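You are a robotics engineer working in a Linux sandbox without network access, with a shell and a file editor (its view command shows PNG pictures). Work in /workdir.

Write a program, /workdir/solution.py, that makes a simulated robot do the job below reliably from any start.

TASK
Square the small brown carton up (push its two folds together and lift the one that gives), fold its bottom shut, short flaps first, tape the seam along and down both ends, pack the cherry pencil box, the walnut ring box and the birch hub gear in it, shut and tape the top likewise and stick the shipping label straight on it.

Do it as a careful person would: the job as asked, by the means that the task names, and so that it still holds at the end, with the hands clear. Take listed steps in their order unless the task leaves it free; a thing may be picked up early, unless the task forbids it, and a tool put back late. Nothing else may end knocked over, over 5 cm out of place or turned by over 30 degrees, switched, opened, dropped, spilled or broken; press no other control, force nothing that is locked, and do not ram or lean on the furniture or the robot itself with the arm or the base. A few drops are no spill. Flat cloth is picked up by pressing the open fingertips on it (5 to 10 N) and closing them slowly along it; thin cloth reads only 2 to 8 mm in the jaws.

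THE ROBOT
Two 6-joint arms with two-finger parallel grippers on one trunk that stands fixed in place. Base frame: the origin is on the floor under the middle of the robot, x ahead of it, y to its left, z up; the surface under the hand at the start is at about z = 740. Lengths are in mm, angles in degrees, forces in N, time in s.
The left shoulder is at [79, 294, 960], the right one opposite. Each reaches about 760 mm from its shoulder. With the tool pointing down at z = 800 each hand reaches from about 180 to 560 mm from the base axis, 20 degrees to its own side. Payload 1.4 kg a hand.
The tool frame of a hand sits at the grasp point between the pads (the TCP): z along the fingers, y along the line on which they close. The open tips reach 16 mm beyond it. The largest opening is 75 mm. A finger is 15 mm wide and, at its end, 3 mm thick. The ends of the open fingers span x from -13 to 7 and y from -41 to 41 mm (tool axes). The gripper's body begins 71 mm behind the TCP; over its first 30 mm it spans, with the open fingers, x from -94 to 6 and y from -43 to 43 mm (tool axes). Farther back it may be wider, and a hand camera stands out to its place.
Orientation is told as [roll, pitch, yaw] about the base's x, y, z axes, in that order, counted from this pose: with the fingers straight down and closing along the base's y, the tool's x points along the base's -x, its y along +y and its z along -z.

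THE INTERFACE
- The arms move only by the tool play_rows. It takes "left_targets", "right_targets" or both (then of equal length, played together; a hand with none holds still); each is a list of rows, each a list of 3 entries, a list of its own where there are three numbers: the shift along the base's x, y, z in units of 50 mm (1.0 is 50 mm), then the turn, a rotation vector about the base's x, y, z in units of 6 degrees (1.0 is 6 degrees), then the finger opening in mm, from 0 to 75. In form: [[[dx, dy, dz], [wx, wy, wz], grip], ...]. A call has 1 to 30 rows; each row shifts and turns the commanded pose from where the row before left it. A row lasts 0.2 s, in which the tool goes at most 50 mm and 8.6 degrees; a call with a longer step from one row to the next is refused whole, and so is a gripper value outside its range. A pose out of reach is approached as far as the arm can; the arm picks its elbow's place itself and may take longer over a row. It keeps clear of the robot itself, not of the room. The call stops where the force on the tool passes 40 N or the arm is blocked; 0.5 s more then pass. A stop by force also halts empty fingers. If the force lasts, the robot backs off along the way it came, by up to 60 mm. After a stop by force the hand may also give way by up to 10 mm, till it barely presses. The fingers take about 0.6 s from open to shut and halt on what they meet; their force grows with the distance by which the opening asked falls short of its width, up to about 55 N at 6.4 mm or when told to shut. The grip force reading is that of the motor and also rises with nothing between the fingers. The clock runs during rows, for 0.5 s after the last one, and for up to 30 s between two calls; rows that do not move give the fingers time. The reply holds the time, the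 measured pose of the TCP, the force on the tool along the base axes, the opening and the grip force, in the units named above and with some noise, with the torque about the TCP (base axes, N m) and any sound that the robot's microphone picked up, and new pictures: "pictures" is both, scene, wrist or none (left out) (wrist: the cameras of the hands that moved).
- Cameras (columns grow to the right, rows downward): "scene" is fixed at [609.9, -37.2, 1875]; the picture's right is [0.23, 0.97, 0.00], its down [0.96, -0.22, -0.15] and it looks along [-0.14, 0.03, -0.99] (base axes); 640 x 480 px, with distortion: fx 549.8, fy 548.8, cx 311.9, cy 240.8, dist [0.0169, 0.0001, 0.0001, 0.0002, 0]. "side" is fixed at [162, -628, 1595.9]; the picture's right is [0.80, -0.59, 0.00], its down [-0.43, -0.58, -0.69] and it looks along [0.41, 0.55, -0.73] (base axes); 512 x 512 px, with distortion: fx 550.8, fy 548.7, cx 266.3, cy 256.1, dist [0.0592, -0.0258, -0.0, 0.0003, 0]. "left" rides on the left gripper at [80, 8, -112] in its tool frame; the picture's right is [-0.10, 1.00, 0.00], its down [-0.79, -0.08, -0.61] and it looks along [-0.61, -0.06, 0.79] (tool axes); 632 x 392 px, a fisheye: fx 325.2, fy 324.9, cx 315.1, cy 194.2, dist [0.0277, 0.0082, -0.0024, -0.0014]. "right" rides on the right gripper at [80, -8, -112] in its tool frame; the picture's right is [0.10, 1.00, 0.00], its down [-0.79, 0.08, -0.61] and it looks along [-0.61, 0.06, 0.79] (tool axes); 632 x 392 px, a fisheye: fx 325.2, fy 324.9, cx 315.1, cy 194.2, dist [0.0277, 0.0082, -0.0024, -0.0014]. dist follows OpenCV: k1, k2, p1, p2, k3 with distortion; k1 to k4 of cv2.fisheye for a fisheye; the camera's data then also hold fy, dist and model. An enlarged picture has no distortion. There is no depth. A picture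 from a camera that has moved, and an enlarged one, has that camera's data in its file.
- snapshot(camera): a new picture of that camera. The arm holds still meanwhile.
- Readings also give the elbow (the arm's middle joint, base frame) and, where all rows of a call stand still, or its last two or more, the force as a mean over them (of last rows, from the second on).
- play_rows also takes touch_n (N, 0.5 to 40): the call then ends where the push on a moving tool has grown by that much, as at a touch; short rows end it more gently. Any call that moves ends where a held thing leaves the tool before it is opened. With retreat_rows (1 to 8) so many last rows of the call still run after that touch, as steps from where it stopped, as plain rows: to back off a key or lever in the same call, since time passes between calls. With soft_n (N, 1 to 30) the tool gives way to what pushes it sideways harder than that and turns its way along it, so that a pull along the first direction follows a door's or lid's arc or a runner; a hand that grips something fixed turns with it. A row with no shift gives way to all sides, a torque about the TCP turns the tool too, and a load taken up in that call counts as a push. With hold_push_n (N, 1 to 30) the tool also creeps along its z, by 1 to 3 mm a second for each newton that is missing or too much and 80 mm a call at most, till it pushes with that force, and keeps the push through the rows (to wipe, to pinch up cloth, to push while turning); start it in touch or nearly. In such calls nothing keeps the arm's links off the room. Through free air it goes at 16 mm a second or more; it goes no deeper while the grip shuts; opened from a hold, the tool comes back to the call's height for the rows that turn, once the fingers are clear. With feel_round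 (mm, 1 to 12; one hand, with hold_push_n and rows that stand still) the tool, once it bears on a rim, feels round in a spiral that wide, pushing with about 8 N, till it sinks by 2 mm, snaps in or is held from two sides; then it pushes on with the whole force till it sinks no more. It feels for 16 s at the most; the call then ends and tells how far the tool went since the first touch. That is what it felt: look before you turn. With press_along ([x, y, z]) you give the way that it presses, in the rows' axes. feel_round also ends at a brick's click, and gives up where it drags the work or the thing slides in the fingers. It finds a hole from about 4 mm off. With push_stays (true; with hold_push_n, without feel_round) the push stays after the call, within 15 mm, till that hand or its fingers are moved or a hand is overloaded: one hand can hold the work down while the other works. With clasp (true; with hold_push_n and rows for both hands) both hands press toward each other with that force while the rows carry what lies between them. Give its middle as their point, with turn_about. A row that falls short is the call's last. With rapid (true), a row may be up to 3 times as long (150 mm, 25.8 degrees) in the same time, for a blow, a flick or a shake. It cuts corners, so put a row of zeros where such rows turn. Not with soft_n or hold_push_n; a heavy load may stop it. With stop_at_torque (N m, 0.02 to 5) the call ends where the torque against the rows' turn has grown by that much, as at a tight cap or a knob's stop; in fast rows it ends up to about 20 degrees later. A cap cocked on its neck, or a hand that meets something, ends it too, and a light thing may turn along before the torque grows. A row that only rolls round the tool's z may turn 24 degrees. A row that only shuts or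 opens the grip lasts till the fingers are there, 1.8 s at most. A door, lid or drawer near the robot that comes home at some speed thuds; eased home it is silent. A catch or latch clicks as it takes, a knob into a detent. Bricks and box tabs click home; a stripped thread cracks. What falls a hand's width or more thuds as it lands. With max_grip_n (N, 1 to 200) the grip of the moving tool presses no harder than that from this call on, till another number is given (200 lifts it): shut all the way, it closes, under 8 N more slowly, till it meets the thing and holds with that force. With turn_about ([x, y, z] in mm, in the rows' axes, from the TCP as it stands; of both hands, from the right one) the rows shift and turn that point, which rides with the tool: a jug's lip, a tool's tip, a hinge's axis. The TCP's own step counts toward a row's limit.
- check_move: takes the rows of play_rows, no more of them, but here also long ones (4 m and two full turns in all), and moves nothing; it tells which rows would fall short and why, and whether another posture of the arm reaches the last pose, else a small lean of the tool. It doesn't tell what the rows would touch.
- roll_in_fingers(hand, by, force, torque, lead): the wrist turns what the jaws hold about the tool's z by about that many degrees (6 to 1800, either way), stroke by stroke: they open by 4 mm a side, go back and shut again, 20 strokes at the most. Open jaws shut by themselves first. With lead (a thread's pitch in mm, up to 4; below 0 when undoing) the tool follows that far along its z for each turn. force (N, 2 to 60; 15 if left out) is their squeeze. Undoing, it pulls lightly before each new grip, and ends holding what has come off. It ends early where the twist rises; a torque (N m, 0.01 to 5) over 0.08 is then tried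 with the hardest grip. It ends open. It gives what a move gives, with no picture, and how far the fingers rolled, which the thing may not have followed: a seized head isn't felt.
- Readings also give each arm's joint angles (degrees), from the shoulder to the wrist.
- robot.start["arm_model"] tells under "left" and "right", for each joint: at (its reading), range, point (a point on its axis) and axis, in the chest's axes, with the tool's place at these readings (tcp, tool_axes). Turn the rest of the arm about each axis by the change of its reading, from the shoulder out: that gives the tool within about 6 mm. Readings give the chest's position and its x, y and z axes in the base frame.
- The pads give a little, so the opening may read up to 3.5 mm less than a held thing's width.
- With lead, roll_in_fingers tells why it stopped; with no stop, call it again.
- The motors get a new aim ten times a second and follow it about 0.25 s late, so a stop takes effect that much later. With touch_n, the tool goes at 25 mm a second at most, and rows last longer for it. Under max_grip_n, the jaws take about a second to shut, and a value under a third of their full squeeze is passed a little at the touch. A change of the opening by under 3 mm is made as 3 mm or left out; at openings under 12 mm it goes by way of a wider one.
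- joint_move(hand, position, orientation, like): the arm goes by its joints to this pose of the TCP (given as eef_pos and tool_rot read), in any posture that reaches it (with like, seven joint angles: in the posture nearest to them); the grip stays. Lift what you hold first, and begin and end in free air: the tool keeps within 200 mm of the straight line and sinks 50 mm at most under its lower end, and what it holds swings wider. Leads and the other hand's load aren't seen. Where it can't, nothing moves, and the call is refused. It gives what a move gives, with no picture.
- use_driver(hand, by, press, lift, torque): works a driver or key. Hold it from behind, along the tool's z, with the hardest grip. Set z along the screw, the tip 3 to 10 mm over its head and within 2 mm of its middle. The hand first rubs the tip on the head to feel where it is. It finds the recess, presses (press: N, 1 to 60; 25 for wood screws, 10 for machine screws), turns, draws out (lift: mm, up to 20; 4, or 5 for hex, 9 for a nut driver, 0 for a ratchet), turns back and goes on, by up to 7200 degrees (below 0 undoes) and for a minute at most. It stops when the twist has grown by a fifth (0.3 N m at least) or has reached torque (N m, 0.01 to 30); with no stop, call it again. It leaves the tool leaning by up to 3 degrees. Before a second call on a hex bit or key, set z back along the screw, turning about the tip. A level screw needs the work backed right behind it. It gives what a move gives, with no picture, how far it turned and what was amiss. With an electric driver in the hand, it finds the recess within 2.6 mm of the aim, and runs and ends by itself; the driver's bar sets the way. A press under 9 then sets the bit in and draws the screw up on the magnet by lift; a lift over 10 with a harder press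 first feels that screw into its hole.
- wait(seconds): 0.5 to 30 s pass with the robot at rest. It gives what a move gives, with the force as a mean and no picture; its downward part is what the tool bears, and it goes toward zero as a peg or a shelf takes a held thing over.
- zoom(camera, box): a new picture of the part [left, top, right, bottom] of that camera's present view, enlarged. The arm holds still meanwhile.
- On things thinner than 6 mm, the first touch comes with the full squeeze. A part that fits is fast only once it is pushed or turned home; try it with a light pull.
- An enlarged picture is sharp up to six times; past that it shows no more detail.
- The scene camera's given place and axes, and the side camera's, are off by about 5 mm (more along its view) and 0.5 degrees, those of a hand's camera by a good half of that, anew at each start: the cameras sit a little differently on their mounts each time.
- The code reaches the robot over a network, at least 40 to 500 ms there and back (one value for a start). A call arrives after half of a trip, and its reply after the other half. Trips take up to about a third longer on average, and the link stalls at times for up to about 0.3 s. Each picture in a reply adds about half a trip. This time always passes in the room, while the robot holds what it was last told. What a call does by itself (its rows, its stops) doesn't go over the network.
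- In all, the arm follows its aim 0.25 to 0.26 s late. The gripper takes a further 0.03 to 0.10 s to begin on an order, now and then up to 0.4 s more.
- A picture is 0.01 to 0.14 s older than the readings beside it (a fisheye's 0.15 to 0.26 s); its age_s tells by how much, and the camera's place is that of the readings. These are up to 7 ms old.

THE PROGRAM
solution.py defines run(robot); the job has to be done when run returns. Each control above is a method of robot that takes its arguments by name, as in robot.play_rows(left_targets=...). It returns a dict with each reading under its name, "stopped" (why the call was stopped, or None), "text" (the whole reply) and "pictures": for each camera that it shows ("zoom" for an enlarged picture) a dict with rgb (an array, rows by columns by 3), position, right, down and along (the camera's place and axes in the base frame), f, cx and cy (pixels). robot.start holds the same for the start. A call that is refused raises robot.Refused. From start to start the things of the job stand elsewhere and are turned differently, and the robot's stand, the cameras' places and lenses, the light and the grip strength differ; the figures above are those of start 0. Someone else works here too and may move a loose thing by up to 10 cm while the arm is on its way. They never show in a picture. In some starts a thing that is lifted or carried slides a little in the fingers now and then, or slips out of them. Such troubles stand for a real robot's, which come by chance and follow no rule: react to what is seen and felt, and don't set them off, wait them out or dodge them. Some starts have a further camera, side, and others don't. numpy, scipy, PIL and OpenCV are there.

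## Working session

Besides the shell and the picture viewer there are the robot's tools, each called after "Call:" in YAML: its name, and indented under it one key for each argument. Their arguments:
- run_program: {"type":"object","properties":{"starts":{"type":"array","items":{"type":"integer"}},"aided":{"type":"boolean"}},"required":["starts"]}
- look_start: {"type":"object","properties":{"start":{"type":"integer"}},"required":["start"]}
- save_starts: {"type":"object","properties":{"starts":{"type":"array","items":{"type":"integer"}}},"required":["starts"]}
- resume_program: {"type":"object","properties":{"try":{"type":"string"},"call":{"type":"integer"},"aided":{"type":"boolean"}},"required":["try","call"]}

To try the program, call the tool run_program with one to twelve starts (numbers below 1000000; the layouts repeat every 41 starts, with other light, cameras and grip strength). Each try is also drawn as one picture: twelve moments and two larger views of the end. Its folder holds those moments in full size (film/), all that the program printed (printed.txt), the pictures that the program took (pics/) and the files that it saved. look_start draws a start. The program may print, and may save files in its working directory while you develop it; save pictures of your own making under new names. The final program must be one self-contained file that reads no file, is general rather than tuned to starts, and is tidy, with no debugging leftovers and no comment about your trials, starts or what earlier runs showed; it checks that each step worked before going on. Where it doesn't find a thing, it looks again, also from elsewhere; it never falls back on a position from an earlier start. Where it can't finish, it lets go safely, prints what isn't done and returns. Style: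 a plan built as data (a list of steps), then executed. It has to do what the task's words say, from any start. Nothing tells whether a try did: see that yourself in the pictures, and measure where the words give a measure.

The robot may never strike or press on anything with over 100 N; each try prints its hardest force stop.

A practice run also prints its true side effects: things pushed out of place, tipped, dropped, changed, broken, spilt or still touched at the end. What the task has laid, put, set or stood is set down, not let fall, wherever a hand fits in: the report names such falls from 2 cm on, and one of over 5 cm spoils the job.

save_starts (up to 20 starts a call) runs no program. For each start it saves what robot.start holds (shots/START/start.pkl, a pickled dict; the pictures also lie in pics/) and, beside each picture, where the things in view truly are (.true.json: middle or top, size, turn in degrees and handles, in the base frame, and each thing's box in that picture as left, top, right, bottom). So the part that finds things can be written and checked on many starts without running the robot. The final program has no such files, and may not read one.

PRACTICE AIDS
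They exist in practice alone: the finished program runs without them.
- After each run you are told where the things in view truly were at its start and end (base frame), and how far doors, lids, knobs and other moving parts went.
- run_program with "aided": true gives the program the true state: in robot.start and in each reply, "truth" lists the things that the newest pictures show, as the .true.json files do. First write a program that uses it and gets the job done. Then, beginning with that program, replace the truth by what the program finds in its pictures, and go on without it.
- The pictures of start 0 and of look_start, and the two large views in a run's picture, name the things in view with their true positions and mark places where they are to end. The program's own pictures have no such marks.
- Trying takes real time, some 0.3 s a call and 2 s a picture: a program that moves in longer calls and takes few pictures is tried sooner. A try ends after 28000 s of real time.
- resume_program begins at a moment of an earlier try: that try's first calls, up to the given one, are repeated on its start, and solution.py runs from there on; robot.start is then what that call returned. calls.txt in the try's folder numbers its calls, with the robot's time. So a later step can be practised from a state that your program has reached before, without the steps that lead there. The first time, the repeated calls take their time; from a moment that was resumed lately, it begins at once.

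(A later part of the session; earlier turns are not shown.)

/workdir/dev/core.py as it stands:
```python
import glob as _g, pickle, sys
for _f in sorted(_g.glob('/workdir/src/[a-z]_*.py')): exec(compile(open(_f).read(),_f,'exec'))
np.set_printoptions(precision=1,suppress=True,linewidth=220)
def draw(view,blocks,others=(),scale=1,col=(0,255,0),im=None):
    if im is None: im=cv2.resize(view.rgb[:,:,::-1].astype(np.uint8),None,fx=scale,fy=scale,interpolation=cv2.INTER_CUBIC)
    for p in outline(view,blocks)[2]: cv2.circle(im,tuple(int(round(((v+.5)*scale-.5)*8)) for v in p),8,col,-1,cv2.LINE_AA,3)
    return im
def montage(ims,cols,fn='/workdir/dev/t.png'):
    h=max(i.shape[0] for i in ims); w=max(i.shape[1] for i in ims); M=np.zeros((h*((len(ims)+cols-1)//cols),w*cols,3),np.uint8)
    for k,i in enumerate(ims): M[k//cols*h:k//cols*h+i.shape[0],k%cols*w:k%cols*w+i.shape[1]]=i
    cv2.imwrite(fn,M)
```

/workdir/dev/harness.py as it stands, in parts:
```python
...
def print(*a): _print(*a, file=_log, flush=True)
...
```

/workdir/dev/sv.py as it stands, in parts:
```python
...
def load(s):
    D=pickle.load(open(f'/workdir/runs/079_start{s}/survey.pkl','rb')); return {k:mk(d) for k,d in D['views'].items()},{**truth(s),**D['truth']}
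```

```bash
cd /workdir; cat src/j_pack.py src/k_label.py src/m_plan.py; cat dev/harness.py dev/x.sh dev/last.sh dev/all.py
```

```text
# ----------------------------------------------------------------------------- packing

def across(hand, thing, lean, x=0):
    """A hold across a thing, the fingers leaning along it."""
    return Hold(hand, thing, (x + 7 * sin(lean), 0, GRIP_HEIGHT[thing] + 7 * sin(lean)), aim(tan(lean) * X - Z, -X))


GRIP_HEIGHT = {PENCIL_BOX: 13, RING_BOX: 17, GEAR: 1}
PACKING = {GEAR: (across(LEFT, GEAR, 35), (77, 28), 14),                # the hold, the fingertips' place in the carton, their tilt
           RING_BOX: (across(LEFT, RING_BOX, 16, 20), (39, 30), 16),
           PENCIL_BOX: (across(LEFT, PENCIL_BOX, 35, 42), (72, -28), -12)}
FLOOR = TABLE + 2.5 * BOARD


def in_the_way(job):
    """Where the carton and the hands at it will sweep over the table, as long as it is still to be formed."""
    if job.box.stance == UPRIGHT:
        return []
    flat, (x, y, _, yaw, _) = job.box, ROLL_OVER[-1]
    return [lying(*flat.middle[:2], flat.yaw, (490, 110, 60)), lying(*job.spot, WORK_YAW, (300, 230, 60)),
            lying(*FORMING[:2], FORMING[2] + 10, (430, 250, 60)), lying(x, y, yaw, (330, 220, 60))]


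def lies_ready(job, thing, place):
    """Whether the thing is out of the carton's way there, and the left hand can take it for packing."""
    x, y, _, yaw, _ = ROLL_OVER[-1]
    box = job.box if job.box.stance == UPRIGHT else Box((x, y + 15, yaw, 90, 0, 0, 0, 0), UPRIGHT)
    blocks = job.things(thing) + job.walls() + box.plates()
    return all(block.gap(thing.cover(place)) > 0 for block in in_the_way(job)) and any(
        PACKING[thing][0].ease(job, place + (0, 0, a), blocks) > 3 for a in range(0, 360, thing.period))


def lay_ready(job, thing):
    """Moves a thing, if need be from one hand to the other, to where it lies ready."""
    holds = {hand: [across(hand, thing, lean, x) for lean in (0, 20, 35, 48) for x in (0, -40, 40) if abs(x) < thing.span / 3]
             for hand in HANDS}
    for _ in range(3):
        blocks, start = job.blocks(thing), job.places[thing]
        if lies_ready(job, thing, start):
            return
        hand = LEFT if easiest(job, holds[LEFT]) else RIGHT
        job.park(OTHER[hand])
        hold = pick(job, *holds[hand])
        places = [vec(x, y, a) for x in range(240, 660, 20) for y in range(-100, 480, 20) for a in range(-90, 91, 30)]
        for place in sorted(places, key=lambda p: norm((p - (420, 330, 0)) * (1, 1, 0.3))):
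            balls = thing.cover(place)
            if (job.margin(balls[:, :3]).min() > 55 and hold.ease(job, place, blocks) > 0 and min(block.gap(balls) for block in blocks) > 35
                    and (hand == RIGHT or lies_ready(job, thing, place))):
                break
        else:
            place = start
        put(job, hold, place)
    raise Fault(f'there is no good place for the {thing.name}')


def make_room(job):
    for thing in sorted(ITEMS, key=lambda item: -job.places[item][1]):
        lay_ready(job, thing)
    job.park(*HANDS)


def pack(job, thing):
    """Sets a thing down in the carton; the hand leans so that it and its camera pass between the flaps."""
    hold, place, tilt = PACKING[thing]

    def inside(up):
        box = job.box
        height = FLOOR + hold.tip[2] * cos(tilt) + thing.width / 2 * abs(sin(tilt)) + up
        return At(box.at(*place) * LEVEL + height * Z, turn(tilt * box.u) @ hold.at((0, 0, box.yaw)).R, None, STILL)

    lay_ready(job, thing)
    pick(job, hold)
    job.go(left=inside(195))
    check_hold(job, hold)
    job.find_box(LEFT, shear=2)
    job.move(15, left=inside(150))
    for up in (110, 55):
        job.rig.settle(LEFT)
        job.move(8, left=inside(up)); job.rig.show(f'in {up}', [LEFT]); job.rig.seen()
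    job.move(6, left=inside(1)); job.rig.show('down', [LEFT]); job.rig.seen(); job.rig.dlook('side', job.box.at(), 330, 'in')
    job.rig.rest()
    if job.left.now.p[2] > inside(14).p[2]:
        raise Fault(f'the {thing.name} does not reach the bottom of the carton')
    release(job, hold, 10)
    job.move(10, left=inside(185)); job.rig.seen()

# ----------------------------------------------------------------------------- the label

def on_label(middle, yaw, along, up, pitch, swing, side):
    """The fingers on a label's end. It lies along the heading yaw, and slopes down from them by the pitch."""
    ahead, across = cos(pitch) * heading(yaw) - sin(pitch) * Z, heading(yaw + 90)
    return At(middle + along * heading(yaw) + up * Z,
              aim(cos(swing) * ahead + sin(swing) * across, side * (cos(swing) * across - sin(swing) * ahead)), None, STILL)


def peeling(place, pitch, *hold):
    """The way to the label's free end on the feeder, and from there up with it."""
    def at(along, up, steeper):
        return on_label(LABEL.model(place)[0].c, place[2], along, up, pitch + steeper, *hold)

    return [backed(at(-44, 25, 7), 60, 34), backed(at(-44, 0, 0), 35), at(-44, 0, 0), at(-34, 30, 7), at(-18, 65, 17), at(-18, 130, 17)]


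def laying(box, across, turned, pitch, *hold):
    """The way down with the hanging label: its far end lands first and stays, the rest follows. Then the way out."""
    def at(along, up):
        return on_label(box.at(0, across, BOARD / 2), box.yaw + turned, along, up, pitch, *hold)

    lands, ends = 100 * sin(pitch + 13), 25 * sin(pitch) - 4
    heights = 150, lands + 15, lands - 5, (lands + ends) / 2, ends + 10, ends
    return [at(57 - np.sqrt(100 ** 2 - min(up, lands) ** 2), up) for up in heights] + [at(-75, ends + 4), at(-90, 70)]


def ways_with_label(job):
    """The easiest way to hold the label that serves both to take it and to lay it."""
    def best(path, blocks, options):
        return max((min(job.ease(RIGHT, path(*option), 30, blocks), 8) - 0.1 * option[-3], option) for option in options)

    ways = []
    for hold in itertools.product(range(-40, 41, 10), (-1, 1)):
        taking = best(lambda *o: peeling(job.places[LABEL], *o), job.blocks(LABEL), [(pitch, *hold) for pitch in (28, 35, 42)])
        setting = best(lambda *o: laying(job.box, *o), job.things() + job.walls(),
                       [(*where, pitch, *hold) for where in itertools.product((-35, 35), (0, 180)) for pitch in (23, 30, 37, 44)])
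        ways.append((min(taking[0], setting[0]) - abs(hold[0]) / 30, taking[1], setting[1]))
    if max(ways)[0] < -12:
        raise Fault('the label is out of reach')
    return max(ways)[1:]


def take_label(job, taking):
    job.go(right=peeling(job.places[LABEL], *taking)[0])
    for k, speed in ((1, 15), (2, 6)):
        job.move(speed, right=peeling(job.find(LABEL, RIGHT), *taking)[k])
        job.rig.settle(RIGHT)
    path = peeling(job.places[LABEL], *taking)
    job.move(rows=5, right=At(grip=0))
    job.move(6, right=path[3:5])
    job.move(15, right=path[5])
    job.rig.show('label', [RIGHT]); job.rig.seen()
    if job.right.width < 0.15:
        raise Fault('the fingers missed the label')


def stick_label(job):
    job.find_box(free=HANDS, shear=2)
    taking, setting = ways_with_label(job)
    take_label(job, taking)
    pitch, swing, side = taking
    job.right.cargo = np.array([(*(TIP + out * vec(-side * sin(swing), 0, cos(swing))), 42) for out in (25, 65)])
    job.go(right=laying(job.box, *setting)[0])
    path = laying(job.find_box(RIGHT, shear=2), *setting)
    job.move(10, right=path[1])
    job.rig.settle(RIGHT)
    job.move(5, right=path[2:6])
    job.right.cargo = None
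    job.move(rows=4, right=raised(path[5], 3, 10))
    job.move(5, right=path[6])
    job.move(10, right=path[7])
    job.park(RIGHT)
    job.label = vec(*job.box.at(0, setting[0])[:2], job.box.yaw)


def press_label(job):
    """Finds the label on the carton and presses it on all along with two fingertips."""
    def model(place):
        return [lying(*place, (114, 76, 0.4), job.box.at(0, 0, BOARD / 2)[2])]

    def fits(views):
        guesses = [search([view], model, [job.label + a * Z for a in range(-30, 31, 6)], grid(50, 5), paleness, 5)[1] for view in views]
        found = job.eyes.locate(views, model, guesses, (8, 8, 5), kind=paleness)
        job.label = job.label if found is None else found
        return found is not None

    def dab(along, up, force=0):
        u = heading(job.label[2])
        return At(model(job.label)[0].c + along * u + up * Z, aim(-tan(18) * u - Z, u), 36, -force * Z)

    job.seek('label', fits, model(job.label)[0].c, 330, (), [RIGHT])
    job.go(right=dab(-38, 60))
    for along in (-38, 0, 38):
        job.move(15, right=dab(along, 20))
        job.move(5, right=dab(along, 2))
        job.move(rows=4, right=dab(along, 0, 8)); job.rig.show('dab', [RIGHT]); job.rig.seen()
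        job.move(rows=3, right=dab(along, 20))
    job.move(right=dab(38, 70))
    job.park(RIGHT)
    job.seek('label', fits, model(job.label)[0].c, 330, (), [RIGHT])
    askew = wrap(job.label[2] - job.find_box(free=HANDS, shear=2).yaw, 180)
    print(f'The label is {abs(askew):.1f} degrees off straight.')

# ----------------------------------------------------------------------------- the plan

def choose_spot(job):
    job.spot = vec(432, -55)


def study(job):
    job.study_box()


def shutting(end):
    return [(f"fold the {end}'s short flaps in", fold_short_flaps),
            (f"fold the {end}'s near long flap over them", fold_long_flaps),
            (f"fold the {end}'s far long flap and hold both", hold_long_flaps),
            ('take the tape gun', take_gun),
            (f"tape up the right end and along the {end}'s seam", tape_right_end),
            ('tape down the left end and cut the tape', tape_left_end),
            ('lay the tape gun down', lay_gun_down)]


PLAN = [('find the table', find_table),
        ('find the things on it', survey),
        ('choose the place of work', choose_spot),
        ('study the flat carton', study),
        ('move the goods out of the way', make_room),
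        ('open the flat carton', open_flat),
        ('stand it bottom up', stand_on_flaps),
        ('square it up', square_up),
        ('crease the right short flap', crease_short_flap, RIGHT),
        ('crease the left short flap', crease_short_flap, LEFT),
        ('turn the tape gun for the taping', turn_gun),
        *shutting('bottom'),
        ('turn the carton over', turn_over),
        *((f'pack the {thing.name}', pack, thing) for thing in PACKING),
        ('bring the carton back to the place of work', shift_box),
        *shutting('top'),
        ('put the tape gun back', return_gun),
        ('stick the label on', stick_label),
        ('press the label down', press_label)]
# ---- dev harness
import pickle, json, traceback, sys
np.set_printoptions(precision=1, suppress=True, linewidth=220)
_log = open('log.txt', 'a') if __name__ == '<run_path>' else None
_print = print
def print(*a): _print(*a, file=_log, flush=True)
def dproject(c, P):
    d = P - c['position']; return np.stack([c['cx'] + c['f'] * (d @ c['right']) / (d @ c['along']), c['cy'] + c['f'] * (d @ c['down']) / (d @ c['along'])], -1)
THINGS = {t.name: t for t in (*ITEMS, LABEL, GUN)}
def _enc(o):
    if isinstance(o, Thing): return '@' + o.name
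    if type(o).__module__ in ('<run_path>', '__main__', __name__) and hasattr(o, '__dict__') and not callable(o): return ('__obj__', type(o).__name__, _enc(o.__dict__))
    if isinstance(o, dict): return {_enc(k): _enc(v) for k, v in o.items()}
    if isinstance(o, list): return [_enc(v) for v in o]
    return o
def _dec(o):
    if isinstance(o, str) and o[:1] == '@': return THINGS[o[1:]]
    if isinstance(o, tuple) and len(o) == 3 and isinstance(o[0], str) and o[0] == '__obj__':
        x = object.__new__(globals()[o[1]]); x.__dict__.update(_dec(o[2])); return x
    if isinstance(o, dict): return {_dec(k): _dec(v) for k, v in o.items()}
    if isinstance(o, list): return [_dec(v) for v in o]
    return o
class DevRig(Rig):
    def __init__(s, robot, resume=None):
        if resume: robot.start['pictures'] = pickle.load(open(f'/workdir/shots/{resume[0].split("start")[1]}/start.pkl', 'rb'))['pictures']
        Rig.__init__(s, robot); s.n = 0; s.mem = {}; s.states = {}
        if resume:
            st = pickle.load(open(f'/workdir/runs/{resume[0]}/states.pkl', 'rb')); s.states = {k: v for k, v in st.items() if k <= resume[1]}
            d = _dec(pickle.loads(st[resume[1]])); s.arms, s.mem, s.n = d['arms'], d['mem'], resume[1]; s.left, s.right = s.arms[LEFT], s.arms[RIGHT]; s.dcams = st[-1]; s.eyes.scene_error, s.eyes.doubt = d['eyes']; [a.__dict__.setdefault('trim', np.zeros(6)) for a in s.arms.values()]
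        else: s.dcams = s.states[-1] = {k: {**robot.start['pictures'][k], 'rgb': robot.start['pictures'][k]['rgb'].shape} for k in ('scene', 'side') if k in robot.start['pictures']}
    def keep(s):
        if hasattr(s, 'job'): s.mem['job'] = {k: v for k, v in s.job.__dict__.items() if k not in ('rig', 'eyes', 'arms', 'move', 'left', 'right')}
        s.states[s.n] = pickle.dumps(_enc(dict(arms=s.arms, mem=s.mem, eyes=(s.eyes.scene_error, s.eyes.doubt)))); pickle.dump(s.states, open('states.pkl', 'wb'))
    def call(s, control, **a):
        r = Rig.call(s, control, **a); s.n += 1
        if control == 'play_rows':
            x = [l for l in r['text'].splitlines() if not l.startswith(('clock', 'left_', 'right_', 'chest')) and 'joints allow' not in l and 'picture' not in l]
            if x or r['stopped']: print(f'   [{s.n}] >>', str(x)[:170])
        s.keep(); return r
    def show(s, tag='', hands=HANDS):
        if not getattr(s, 'verbose', False): return
        t = f"[{s.n}] {tag} t={s.reply.get('clock')}"
        for h in hands:
            a = s.arms[h]; t += f"\n    {h[0]} p={a.now.p} e={a.now.p-a.goal.p} er={turn_of(a.now.R@a.goal.R.T)} F={a.force} w={a.width} q={np.round(a.q).astype(int)}"
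        print(t); s.keep()
    def dsave(s, name, p):
        cv2.imwrite(f'v{s.n:03d}_{name}.png', p['rgb'][:, :, ::-1])
        pickle.dump(dict(cam={k: v for k, v in p.items() if k != 'rgb'}, truth=s.reply.get('truth'), arms=_enc(s.arms)), open(f'v{s.n:03d}_{name}.pkl', 'wb'))
    def dlook(s, cam, P, size, name):
        if cam in HANDS: s.dsave(name, s.call('snapshot', camera=cam)['pictures'][cam]); return
        c = s.dcams[cam]; u = dproject(c, np.asarray(P, float)); h, w = c['rgb'][:2]
        k = size / 2 * c['f'] / norm(P - np.array(c['position'])); kx = k * w / h
        s.dsave(name, s.call('zoom', camera=cam, box=[int(b) for b in (max(0, u[0] - kx), max(0, u[1] - k), min(w, u[0] + kx), min(h, u[1] + k))])['pictures']['zoom'])
    def oracle(s, **paths):
        import re
        rows = {}
        for h, path in paths.items():
            a = copy.copy(s.arms[h]); last = a.sent; rows[h + '_targets'] = []
            for at in path:
                p, R = a.command(At(grip=0, push=STILL).after(a.goal).after(a.goal) if at is None else at.after(a.goal)); rows[h + '_targets'].append([((p - last[0]) / 50).tolist(), (turn_of(R @ last[1].T) / 6).tolist(), float(a.grip)]); last = p, R
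        if 'DRY' in globals(): return ''
        t = s.robot.check_move(**rows)['text']; m = re.findall(r'(\w)\w+ hand would fall short: row (\d+).*?: (.*?); short by ([\d.]+)', t)
        return ' '.join(f'{h}{k}{"A" if "other arm" in w else "B" if "body" in w else "J"}' for h, k, w, d in m) or ('ok' if 'every row' in t else t[:60])
    def truth(s):
        t = s.reply.get('truth') or []
        if isinstance(t, dict): t = t['things']
        return {x['name'].replace('small brown carton ', ''): x for x in t}
    def carton(s):
        T = s.truth(); o = ''
        if 'small brown carton' in T:
            x = T['small brown carton']; o += f"C {x['centre']} yaw {x['yaw']} tilt {x['tilt']} "
        o += ' '.join(f"{''.join(w[0] for w in k.split())}={x['now']:.0f}" for k, x in sorted(T.items(), key=lambda kv: kv[0].split()[1:]+kv[0].split()[:1]) if 'now' in x)
        print('   ', o)
    def seen(s):
        if 'DRY' in globals(): return
        s.call('snapshot', camera='scene'); s.carton()
    def sketch(s, views, blocks, name, others=()):
        for k, v in enumerate(views):
            v = s.eyes.updated(v); im = np.ascontiguousarray(v.rgb[:, :, ::-1].astype(np.uint8))
            for p in outline(v, blocks)[2]: cv2.circle(im, tuple(int(round(c * 8)) for c in p), 9, (0, 255, 0), -1, cv2.LINE_AA, 3)
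            cv2.imwrite(f'v{s.n:03d}_{name}{k}.png', im)
class DevJob(Job):
    def __init__(s, robot, resume=None):
        rig = DevRig(robot, resume); Job.__init__(s, rig); s.sk = True
        s.__dict__.update(rig.mem.get('job', {})); rig.job = s
        if s.__dict__.pop('things', None): sp = s.spot; s.stub(22); s.spot = sp
    def fit_box(s, views, **spread):
        if 'DRY' in globals(): return True
        pickle.dump(_enc(dict(views=[dict(v.__dict__, rgb=v.rgb.astype(np.uint8), images={}) for v in views], box=s.box, spread=spread, arms=s.arms, eyes=(s.eyes.scene_error, s.eyes.doubt), truth=s.rig.truth())), open(f'f{s.rig.n:03d}.pkl', 'wb'))
        b0 = s.box; e0 = {h: a.now.p for h, a in s.arms.items()}; ok = Job.fit_box(s, views, **spread); z, cov, cnt = s.eyes.last
        T = s.rig.truth(); x = T.get('small brown carton'); t = ''
        if x:
            f = s.box.crease(NEAR)[0] - 50.5 * s.box.up
            if s.box.stance == UPRIGHT: f = s.box.crease(FAR)[0] - 50.5 * Z
            t = f"err {f - x['centre']} {wrap(s.box.yaw - x['yaw'], 180):.1f}"
        print(f"[{s.rig.n}] fit {ok} {s.box.numbers} d={(s.box.numbers - b0.numbers)[:4]} cnt={cnt.tolist()} |s|={norm(z[len(spread) + 3:]):.1f} {t} tips", *[s.arms[h].now.p - e0[h] for h in HANDS]); s.rig.carton()
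        if s.sk: s.rig.sketch(views, s.box.plates(), 'fit')
        s.rig.keep(); return ok
    def where(job, n): job.rig.rest(); box=job.box; A=np.c_[box.u,box.w,Z]; print(f'[{job.rig.n}]',n,(job.right.now.p-box.at())@A,'er',turn_of(job.right.now.R@job.right.goal.R.T)@A,'F',job.right.force@A); job.rig.keep()
    def see(job, n, al=90, up=-10): job.where(n); job.rig.dlook('side', job.box.at(al,0,up), 260, n)
    def fit_thing(s, views, thing):
        if 'DRY' in globals(): return True
        pickle.dump(_enc(dict(views=[dict(v.__dict__, rgb=v.rgb.astype(np.uint8), images={}) for v in views], place=s.places[thing], thing=thing.name, arms=s.arms, eyes=(s.eyes.scene_error, s.eyes.doubt), truth=s.rig.truth())), open(f't{s.rig.n:03d}.pkl', 'wb'))
        p0 = s.places[thing]; ok = Job.fit_thing(s, views, thing); z, cov, cnt = s.eyes.last; p = s.places[thing]
        t = [f"true {x['centre']} {x['yaw']}" for k, x in s.rig.truth().items() if thing.name in k and 'feeder' not in k]
        print(f"[{s.rig.n}] {thing.name} {ok} {p} d={p - p0} cnt={cnt.tolist()} |s|={norm(z[3:]):.1f}", *t)
        if s.sk: s.rig.sketch(views, thing.model(p), 'fit')
        s.rig.keep(); return ok
    def stub(s, st):
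        T = json.load(open(f'/workdir/shots/{st}/pics/000_scene.true.json')); T = {x['name']: x for x in (T['things'] if isinstance(T, dict) else T)}
        s.places = {t: vec(*x['centre'][:2], x['yaw'] + 90 * (t is LABEL)) for t in (*ITEMS, LABEL) for k, x in T.items() if t.name in k and 'feeder' not in k}; s.places[GUN] = vec(439, -449, 10)
        s.fixtures = [Block((850, 0, 880), (300, 500, 280)), Block((400, 800, 1000), (1200, 400, 1000))]; s.spot = vec(420, 15)
if 'DRY' in globals(): Eyes.look = lambda s, *a, **k: None; Rig.rest = lambda s: None
def run(robot):
    try: exp(robot)
    except Exception: print(traceback.format_exc()[-700:])
DevJob.reserved = lambda s: [lying(415, 15, -85, (320, 250, 100)), lying(432, -55, -39, (330, 250, 100))]
DevJob.bare = lambda s, balls: balls[:, 0].min() > 280 and balls[:, 1].max() < 460
#!/bin/bash
cd /workdir; cat src/[a-z]_*.py dev/harness.py dev/e.py > solution.py; python3 -m py_compile solution.py
#!/bin/bash
# print the newest run's output and build a montage of its saved pictures
cd /workdir; rm -f dev/t.png; d=$(ls -d runs/* | sort | tail -1); echo $d; sed 's/ bw=[0-9]*//; s/ rw=[0-9]*//' $d/log.txt | cut -c1-230 | tail -${3:-80}
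ls $d/v*.png >/dev/null 2>&1 && python3 dev/mont.py dev/t.png ${1:-3} ${2:-1.0} $d/v*.png
# kinematic dry run of the whole plan on all layouts
exec(open('/workdir/dev/k.py').read())
import traceback,time
LAY=pickle.load(open('/workdir/dev/lay.pkl','rb')); P_=print
class FR: Refused=RuntimeError
def forearm_gap(a,b): return np.minimum(gap_between(a[...,:33,:],b[...,33:,:]),gap_between(a[...,30:,:],b))
def edge_balls(blocks): return np.vstack([np.c_[b.points(np.array(list(itertools.product((-1,-.5,0,.5,1),(0,),(-1,0,1))))),np.full(15,1.5)] for b in blocks])
class WRig(Rig):
    def __init__(s): Rig.__init__(s,FR); s.log={}; s.n=0; s.tag=''; s.eyes.touched=lambda *a:0; s.eyes.look=lambda *a,**k:None; s.rows=0
    def rest(s): pass
    def settle(s,*a,**k): pass
    show=seen=dlook=keep=lambda *a,**k: None
    def note(s,k,v): r=s.log.setdefault(s.tag,{}); r[k]=min(r.get(k,999),int(v))
    def play(s,paths,pictures='none',**kw):
        B={}; j=s.job; free=traceback.extract_stack()[-2].name=='glide'; s.rows+=len(next(iter(paths.values())))+3
        for h in HANDS:
            a=s.arms[h]; path=paths.get(h,[a.goal]); q=np.array([a.joints(at) for at in path]); B[h]=b=arm_balls(h,q,path[-1].grip)
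            if h in paths:
                m=np.minimum(q-LIMITS[:,0],LIMITS[:,1]-q).min(0)
                if m.min()<3: s.note(f'{h[0]}J{m.argmin()+1}',m.min())
                if m.min()<-3: raise Fault('reach')
                if (g:=gap_to_trunk(b).min())<12: s.note(h[0]+'trunk',g)
                if a.cargo is not None: b=np.concatenate([b,placed(a.cargo,*forward(h,q)[:2])],-2)
                fr=[f.name for f in traceback.extract_stack()]
                for t,p in [*j.places.items()]+[(None,None)]*(j.table is not None):
                    if t is not None and t is getattr(j,'last',None) and {'pick','take_label','put'}&set(fr): continue
                    if (g:=min(x.gap(b).min() for x in (t.blocks(p) if t else j.walls())))<10: s.note(h[0]+':'+(t.name[:4] if t else 'wall'),g)
                a.q,a.grip,a.push=q[-1],path[-1].grip,path[-1].push; a.give=0*a.give; a.reading=forward(h,a.q)[:2]; a.width=max(a.grip,2.6)
        if not free and s.tag!='fold_short_flaps' and (g:=forearm_gap(B[LEFT],B[RIGHT]).min())<40: s.note('fore',g)
        if j.box.shear>5:
            for t,p in j.places.items():
                if (g:=min(x.gap(edge_balls(j.box.plates())) for x in t.blocks(p)))<10: s.note('C:'+t.name[:4],g)
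        return {'stopped':None,'text':''}
class WJob(Job):
    def fit_box(s,*a,**k): return True
    def fit_thing(s,v,t): s.last=t; return True
    def seek(s,name,fits,*a):
        if name!='label' or not hasattr(s,'label'): fits([])
    see=where=lambda *a: None
holds_it=lambda *a:True
_put=put
def put(job,hold,place): _put(job,hold,place); job.moves.append(f"{hold.thing.name[:4]}{hold.hand[0].upper()}{np.round(place).astype(int).tolist()}".replace(' ',''))
def dry(s,steps=None):
    global print
    FR.start=pickle.load(open(f'/workdir/shots/{s}/start.pkl','rb')); j=WJob(WRig()); j.rig.job=j; L=LAY[s]; j.table=L['table']; j.box=Box(L['box'],LYING); j.moves=[]
    j.places={t:L[t.name] for t in (PLACARD,GUN,LABEL,*ITEMS)}; print=lambda *a:None; err=''; t=time.time()
    try:
        j.park(*HANDS); j.rig.log={}
        for what,f,*a in PLAN[2:steps]:
            j.rig.tag=f.__name__; f(j,*a)
    except Fault as e: err=f'FAULT {j.rig.tag}: {e}'
    finally: print=P_
    return f"{s:2d} {j.spot.astype(int).tolist()} {' '.join(m for m in j.moves if m[:4]!='tape')} | "+' | '.join(k+' '+' '.join(f'{a}={b}' for a,b in v.items()) for k,v in j.rig.log.items())+' '+err
if __name__=='__main__':
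    import multiprocessing as mp
    with mp.get_context('fork').Pool(2) as p:
        for r in p.imap(dry,list(map(int,sys.argv[1:])) or range(40)): print(r,flush=True)
```

```bash
cd /workdir; cat dev/k.py; cat dev/o5.py; python3 - <<'E'
import pickle,numpy as np
np.set_printoptions(precision=0,suppress=True,linewidth=200)
L=pickle.load(open('dev/lay.pkl','rb'))
for s in range(40):
    l=L[s]; f=lambda v:'('+','.join(f'{x:.0f}' for x in v[:3])+')'
    print(s,'T',f(l['table']),'C',f(l['box']),'P',f(l['placard']),'G',f(l['tape gun']),'L',f(l['label']),'pb',f(l['pencil box']),'rb',f(l['ring box']),'g',f(l['hub gear']))
E
```

```text
exec(open('/workdir/dev/core.py').read())
def J(h,at): return inverse(h,at.p-at.R@TIP,at.R)
def rep(h,path,grip=0):
    q=np.array([J(h,a) for a in path]); m=np.minimum(q-LIMITS[:,0],LIMITS[:,1]-q).min(0); B=arm_balls(h,q,grip)
    return f"{m.min():4.0f}(J{m.argmin()+1}) t{gap_to_trunk(B).min():4.0f}"
def lee(h,path): return leeway(np.array([J(h,a) for a in path])).min()
def B0(x=420,y=15,yaw=-70,shear=90,st=ON_FLAPS,f=(0,0,0,0)): return Box((x,y,yaw,shear,*f),st)
exec(open('/workdir/dev/all.py').read().split("if __name__")[0])
# feasibility map of open_flat and stand_on_flaps over the flat carton's place
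def ok(x,y,yaw):
    global print
    FR.start=START; j=WJob(WRig()); j.rig.job=j; j.box=flat_box(x,y,yaw); j.places={}; print=lambda *a:None
    def travel(hand,to,blocks=(),spin=8): a=j.arms[hand]; j.rig.play({hand:[to.after(a.goal) if isinstance(to,At) else a.at(to)]})
    j.rig.travel=travel; r=''
    for f,c in ((open_flat,'o'),(stand_on_flaps,'s')):
        j.rig.tag=c; j.rig.log={}
        try: f(j); v=j.rig.log.get(c,{}); v.pop('fore',0); r+='.' if not v else c if min(b-(3 if 'trunk' in a else 0) for a,b in v.items())>=0 else c.upper()
        except Fault: r+=c.upper(); j.box=flat_box(x,y,yaw); j.box=j.box.but(shear=26,x=x-8*cos(yaw),y=y-8*sin(yaw))
    print=P_; return r
START=pickle.load(open('/workdir/shots/22/start.pkl','rb')); Eyes.vantage=lambda *a,**k:(PARKED,Z)
for yaw in (-120,-105,-90,-75,-60,-45):
    print('yaw',yaw,'  y=75..-250')
    for x in range(540,289,-30): print(x,' '.join(ok(x,y,yaw) for y in range(75,-251,-25)))
0 T (544,-43,0) C (490,-22,-83) P (764,37,-3) G (404,-473,-6) L (649,-378,-26) pb (389,367,-107) rb (274,105,-179) g (512,337,19)
1 T (500,-4,0) C (308,1,-96) P (696,60,-8) G (340,-444,14) L (529,-356,20) pb (337,422,-174) rb (312,278,-54) g (462,230,-117)
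2 T (532,-18,0) C (336,74,-110) P (720,118,2) G (462,-438,-2) L (506,-244,-20) pb (321,398,171) rb (491,391,-44) g (561,238,69)
3 T (490,-41,0) C (385,-110,-108) P (718,-33,-1) G (370,-521,10) L (536,-362,-22) pb (276,434,-144) rb (281,162,-30) g (506,142,6)
4 T (598,-109,0) C (411,-154,-70) P (802,-85,-3) G (438,-549,2) L (619,-450,12) pb (386,251,-142) rb (572,125,-136) g (342,96,37)
5 T (558,-127,0) C (414,-116,-82) P (786,-63,-4) G (418,-547,6) L (509,-378,24) pb (310,231,133) rb (244,106,24) g (506,180,-45)
6 T (642,-88,0) C (529,-137,-47) P (870,-32,-3) G (512,-518,14) L (740,-427,1) pb (651,123,-158) rb (491,252,-98) g (512,147,57)
7 T (549,-57,0) C (433,44,25) P (761,-145,-6) G (399,-487,-2) L (526,-303,-10) pb (290,245,-68) rb (412,417,66) g (614,164,-164)
8 T (646,50,0) C (484,24,-81) P (850,138,5) G (496,-420,2) L (689,-297,25) pb (526,416,-50) rb (428,279,1) g (625,262,-1)
9 T (510,-89,0) C (344,-224,-107) P (714,-105,-3) G (350,-509,-2) L (538,-456,-32) pb (346,322,-127) rb (285,51,59) g (540,-79,153)
10 T (651,-47,0) C (457,20,-72) P (855,25,-5) G (531,-517,18) L (621,-342,15) pb (580,334,60) rb (396,323,-106) g (654,104,83)
11 T (584,-125,0) C (433,-144,-113) P (772,-5,-4) G (424,-565,14) L (646,-441,-13) pb (286,83,-100) rb (389,145,145) g (576,244,2)
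12 T (504,-99,0) C (318,-128,-78) P (692,-27,6) G (344,-449,-2) L (537,-467,-4) pb (311,286,-125) rb (242,129,155) g (437,222,91)
13 T (308,-404,-46) C (301,-249,-73) P (551,-445,-41) G (-122,-614,-28) L (51,-570,-20) pb (512,75,-103) rb (302,22,-117) g (572,-170,-34)
14 T (596,-151,0) C (436,-97,-92) P (800,-183,-3) G (426,-591,10) L (678,-480,-23) pb (371,183,-153) rb (561,190,-82) g (664,93,156)
15 T (605,5,0) C (418,-34,-79) P (793,-43,-6) G (515,-455,14) L (485,-312,-16) pb (427,469,21) rb (486,224,-32) g (406,321,-99)
16 T (502,-98,0) C (413,-149,-97) P (714,-2,-2) G (372,-548,5) L (451,-416,7) pb (329,339,-96) rb (532,164,42) g (297,123,56)
17 T (498,-102,0) C (291,-130,-67) P (734,-30,1) G (418,-562,-2) L (557,-389,-12) pb (424,274,63) rb (506,101,-8) g (395,130,-115)
18 T (648,52,0) C (504,63,-55) P (836,108,3) G (518,-398,5) L (596,-261,12) pb (523,449,-53) rb (588,313,156) g (643,196,112)
19 T (492,-97,0) C (372,-217,-121) P (704,-17,5) G (342,-527,18) L (575,-403,-26) pb (381,326,-28) rb (274,215,105) g (516,223,151)
20 T (509,-48,0) C (345,-73,-90) P (721,-48,-0) G (339,-488,10) L (490,-383,0) pb (402,336,-5) rb (527,273,154) g (341,204,-171)
21 T (547,-60,0) C (374,-104,-65) P (767,-44,-0) G (417,-450,-14) L (653,-371,18) pb (534,260,-96) rb (360,180,-51) g (577,67,18)
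22 T (595,-11,0) C (445,-23,-90) P (815,-3,-0) G (435,-451,14) L (590,-333,0) pb (417,385,-13) rb (461,268,17) g (591,228,-50)
23 T (479,18,0) C (320,-113,-119) P (667,42,3) G (429,-462,14) L (522,-313,16) pb (373,361,44) rb (372,152,-24) g (502,125,84)
24 T (547,3,0) C (362,-5,-104) P (751,19,-2) G (387,-447,14) L (609,-320,11) pb (303,347,4) rb (493,299,91) g (586,112,115)
25 T (409,53,0) C (327,21,-79) P (645,69,1) G (329,-327,6) L (578,-269,-26) pb (456,344,60) rb (281,306,39) g (214,440,-163)
26 T (591,-68,0) C (469,-87,-6) P (819,-20,-2) G (491,-528,18) L (471,-317,-9) pb (448,329,-32) rb (300,139,-155) g (468,211,135)
27 T (645,-104,0) C (422,-65,-79) P (857,-128,5) G (505,-544,2) L (711,-433,-27) pb (432,290,179) rb (595,243,-118) g (608,-50,-132)
28 T (482,-155,0) C (329,-220,-62) P (702,-147,-4) G (342,-515,2) L (539,-474,7) pb (430,220,91) rb (231,130,75) g (470,-28,-102)
29 T (492,-57,0) C (359,-34,-77) P (720,-49,-0) G (392,-477,22) L (509,-252,6) pb (298,224,175) rb (499,232,175) g (283,375,165)
30 T (631,-46,0) C (410,-63,-92) P (819,-22,14) G (541,-516,6) L (641,-355,-13) pb (391,356,112) rb (403,180,149) g (524,207,-169)
31 T (554,-1,0) C (363,-40,-76) P (758,31,-3) G (384,-451,6) L (510,-322,15) pb (294,352,59) rb (516,325,-173) g (322,216,40)
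32 T (479,-54,0) C (360,-14,-84) P (707,-38,5) G (399,-474,14) L (643,-340,2) pb (564,316,171) rb (355,384,-7) g (427,275,149)
33 T (467,-108,0) C (341,-36,-60) P (655,-132,-1) G (337,-508,10) L (516,-470,3) pb (496,134,-92) rb (211,257,173) g (304,310,28)
34 T (552,46,0) C (463,-28,-78) P (748,126,-7) G (382,-404,10) L (593,-303,4) pb (421,404,-54) rb (540,277,8) g (446,253,85)
35 T (645,-106,0) C (503,-148,-107) P (857,-90,2) G (575,-546,10) L (695,-389,-6) pb (352,231,83) rb (491,343,18) g (699,-42,-149)
36 T (542,-93,0) C (442,-170,-81) P (778,-69,9) G (492,-553,10) L (698,-463,20) pb (645,235,-148) rb (501,92,-78) g (361,263,-3)
37 T (647,-56,0) C (458,-95,-80) P (859,32,-4) G (507,-526,2) L (741,-390,39) pb (442,338,176) rb (507,241,102) g (644,205,138)
38 T (524,-148,0) C (325,-249,-80) P (712,-60,1) G (454,-628,14) L (570,-446,-8) pb (412,204,112) rb (270,173,-163) g (471,65,-38)
39 T (642,-94,0) C (449,-177,-99) P (854,-38,1) G (532,-584,10) L (772,-398,-17) pb (638,187,-101) rb (470,175,-179) g (385,106,-161)
```

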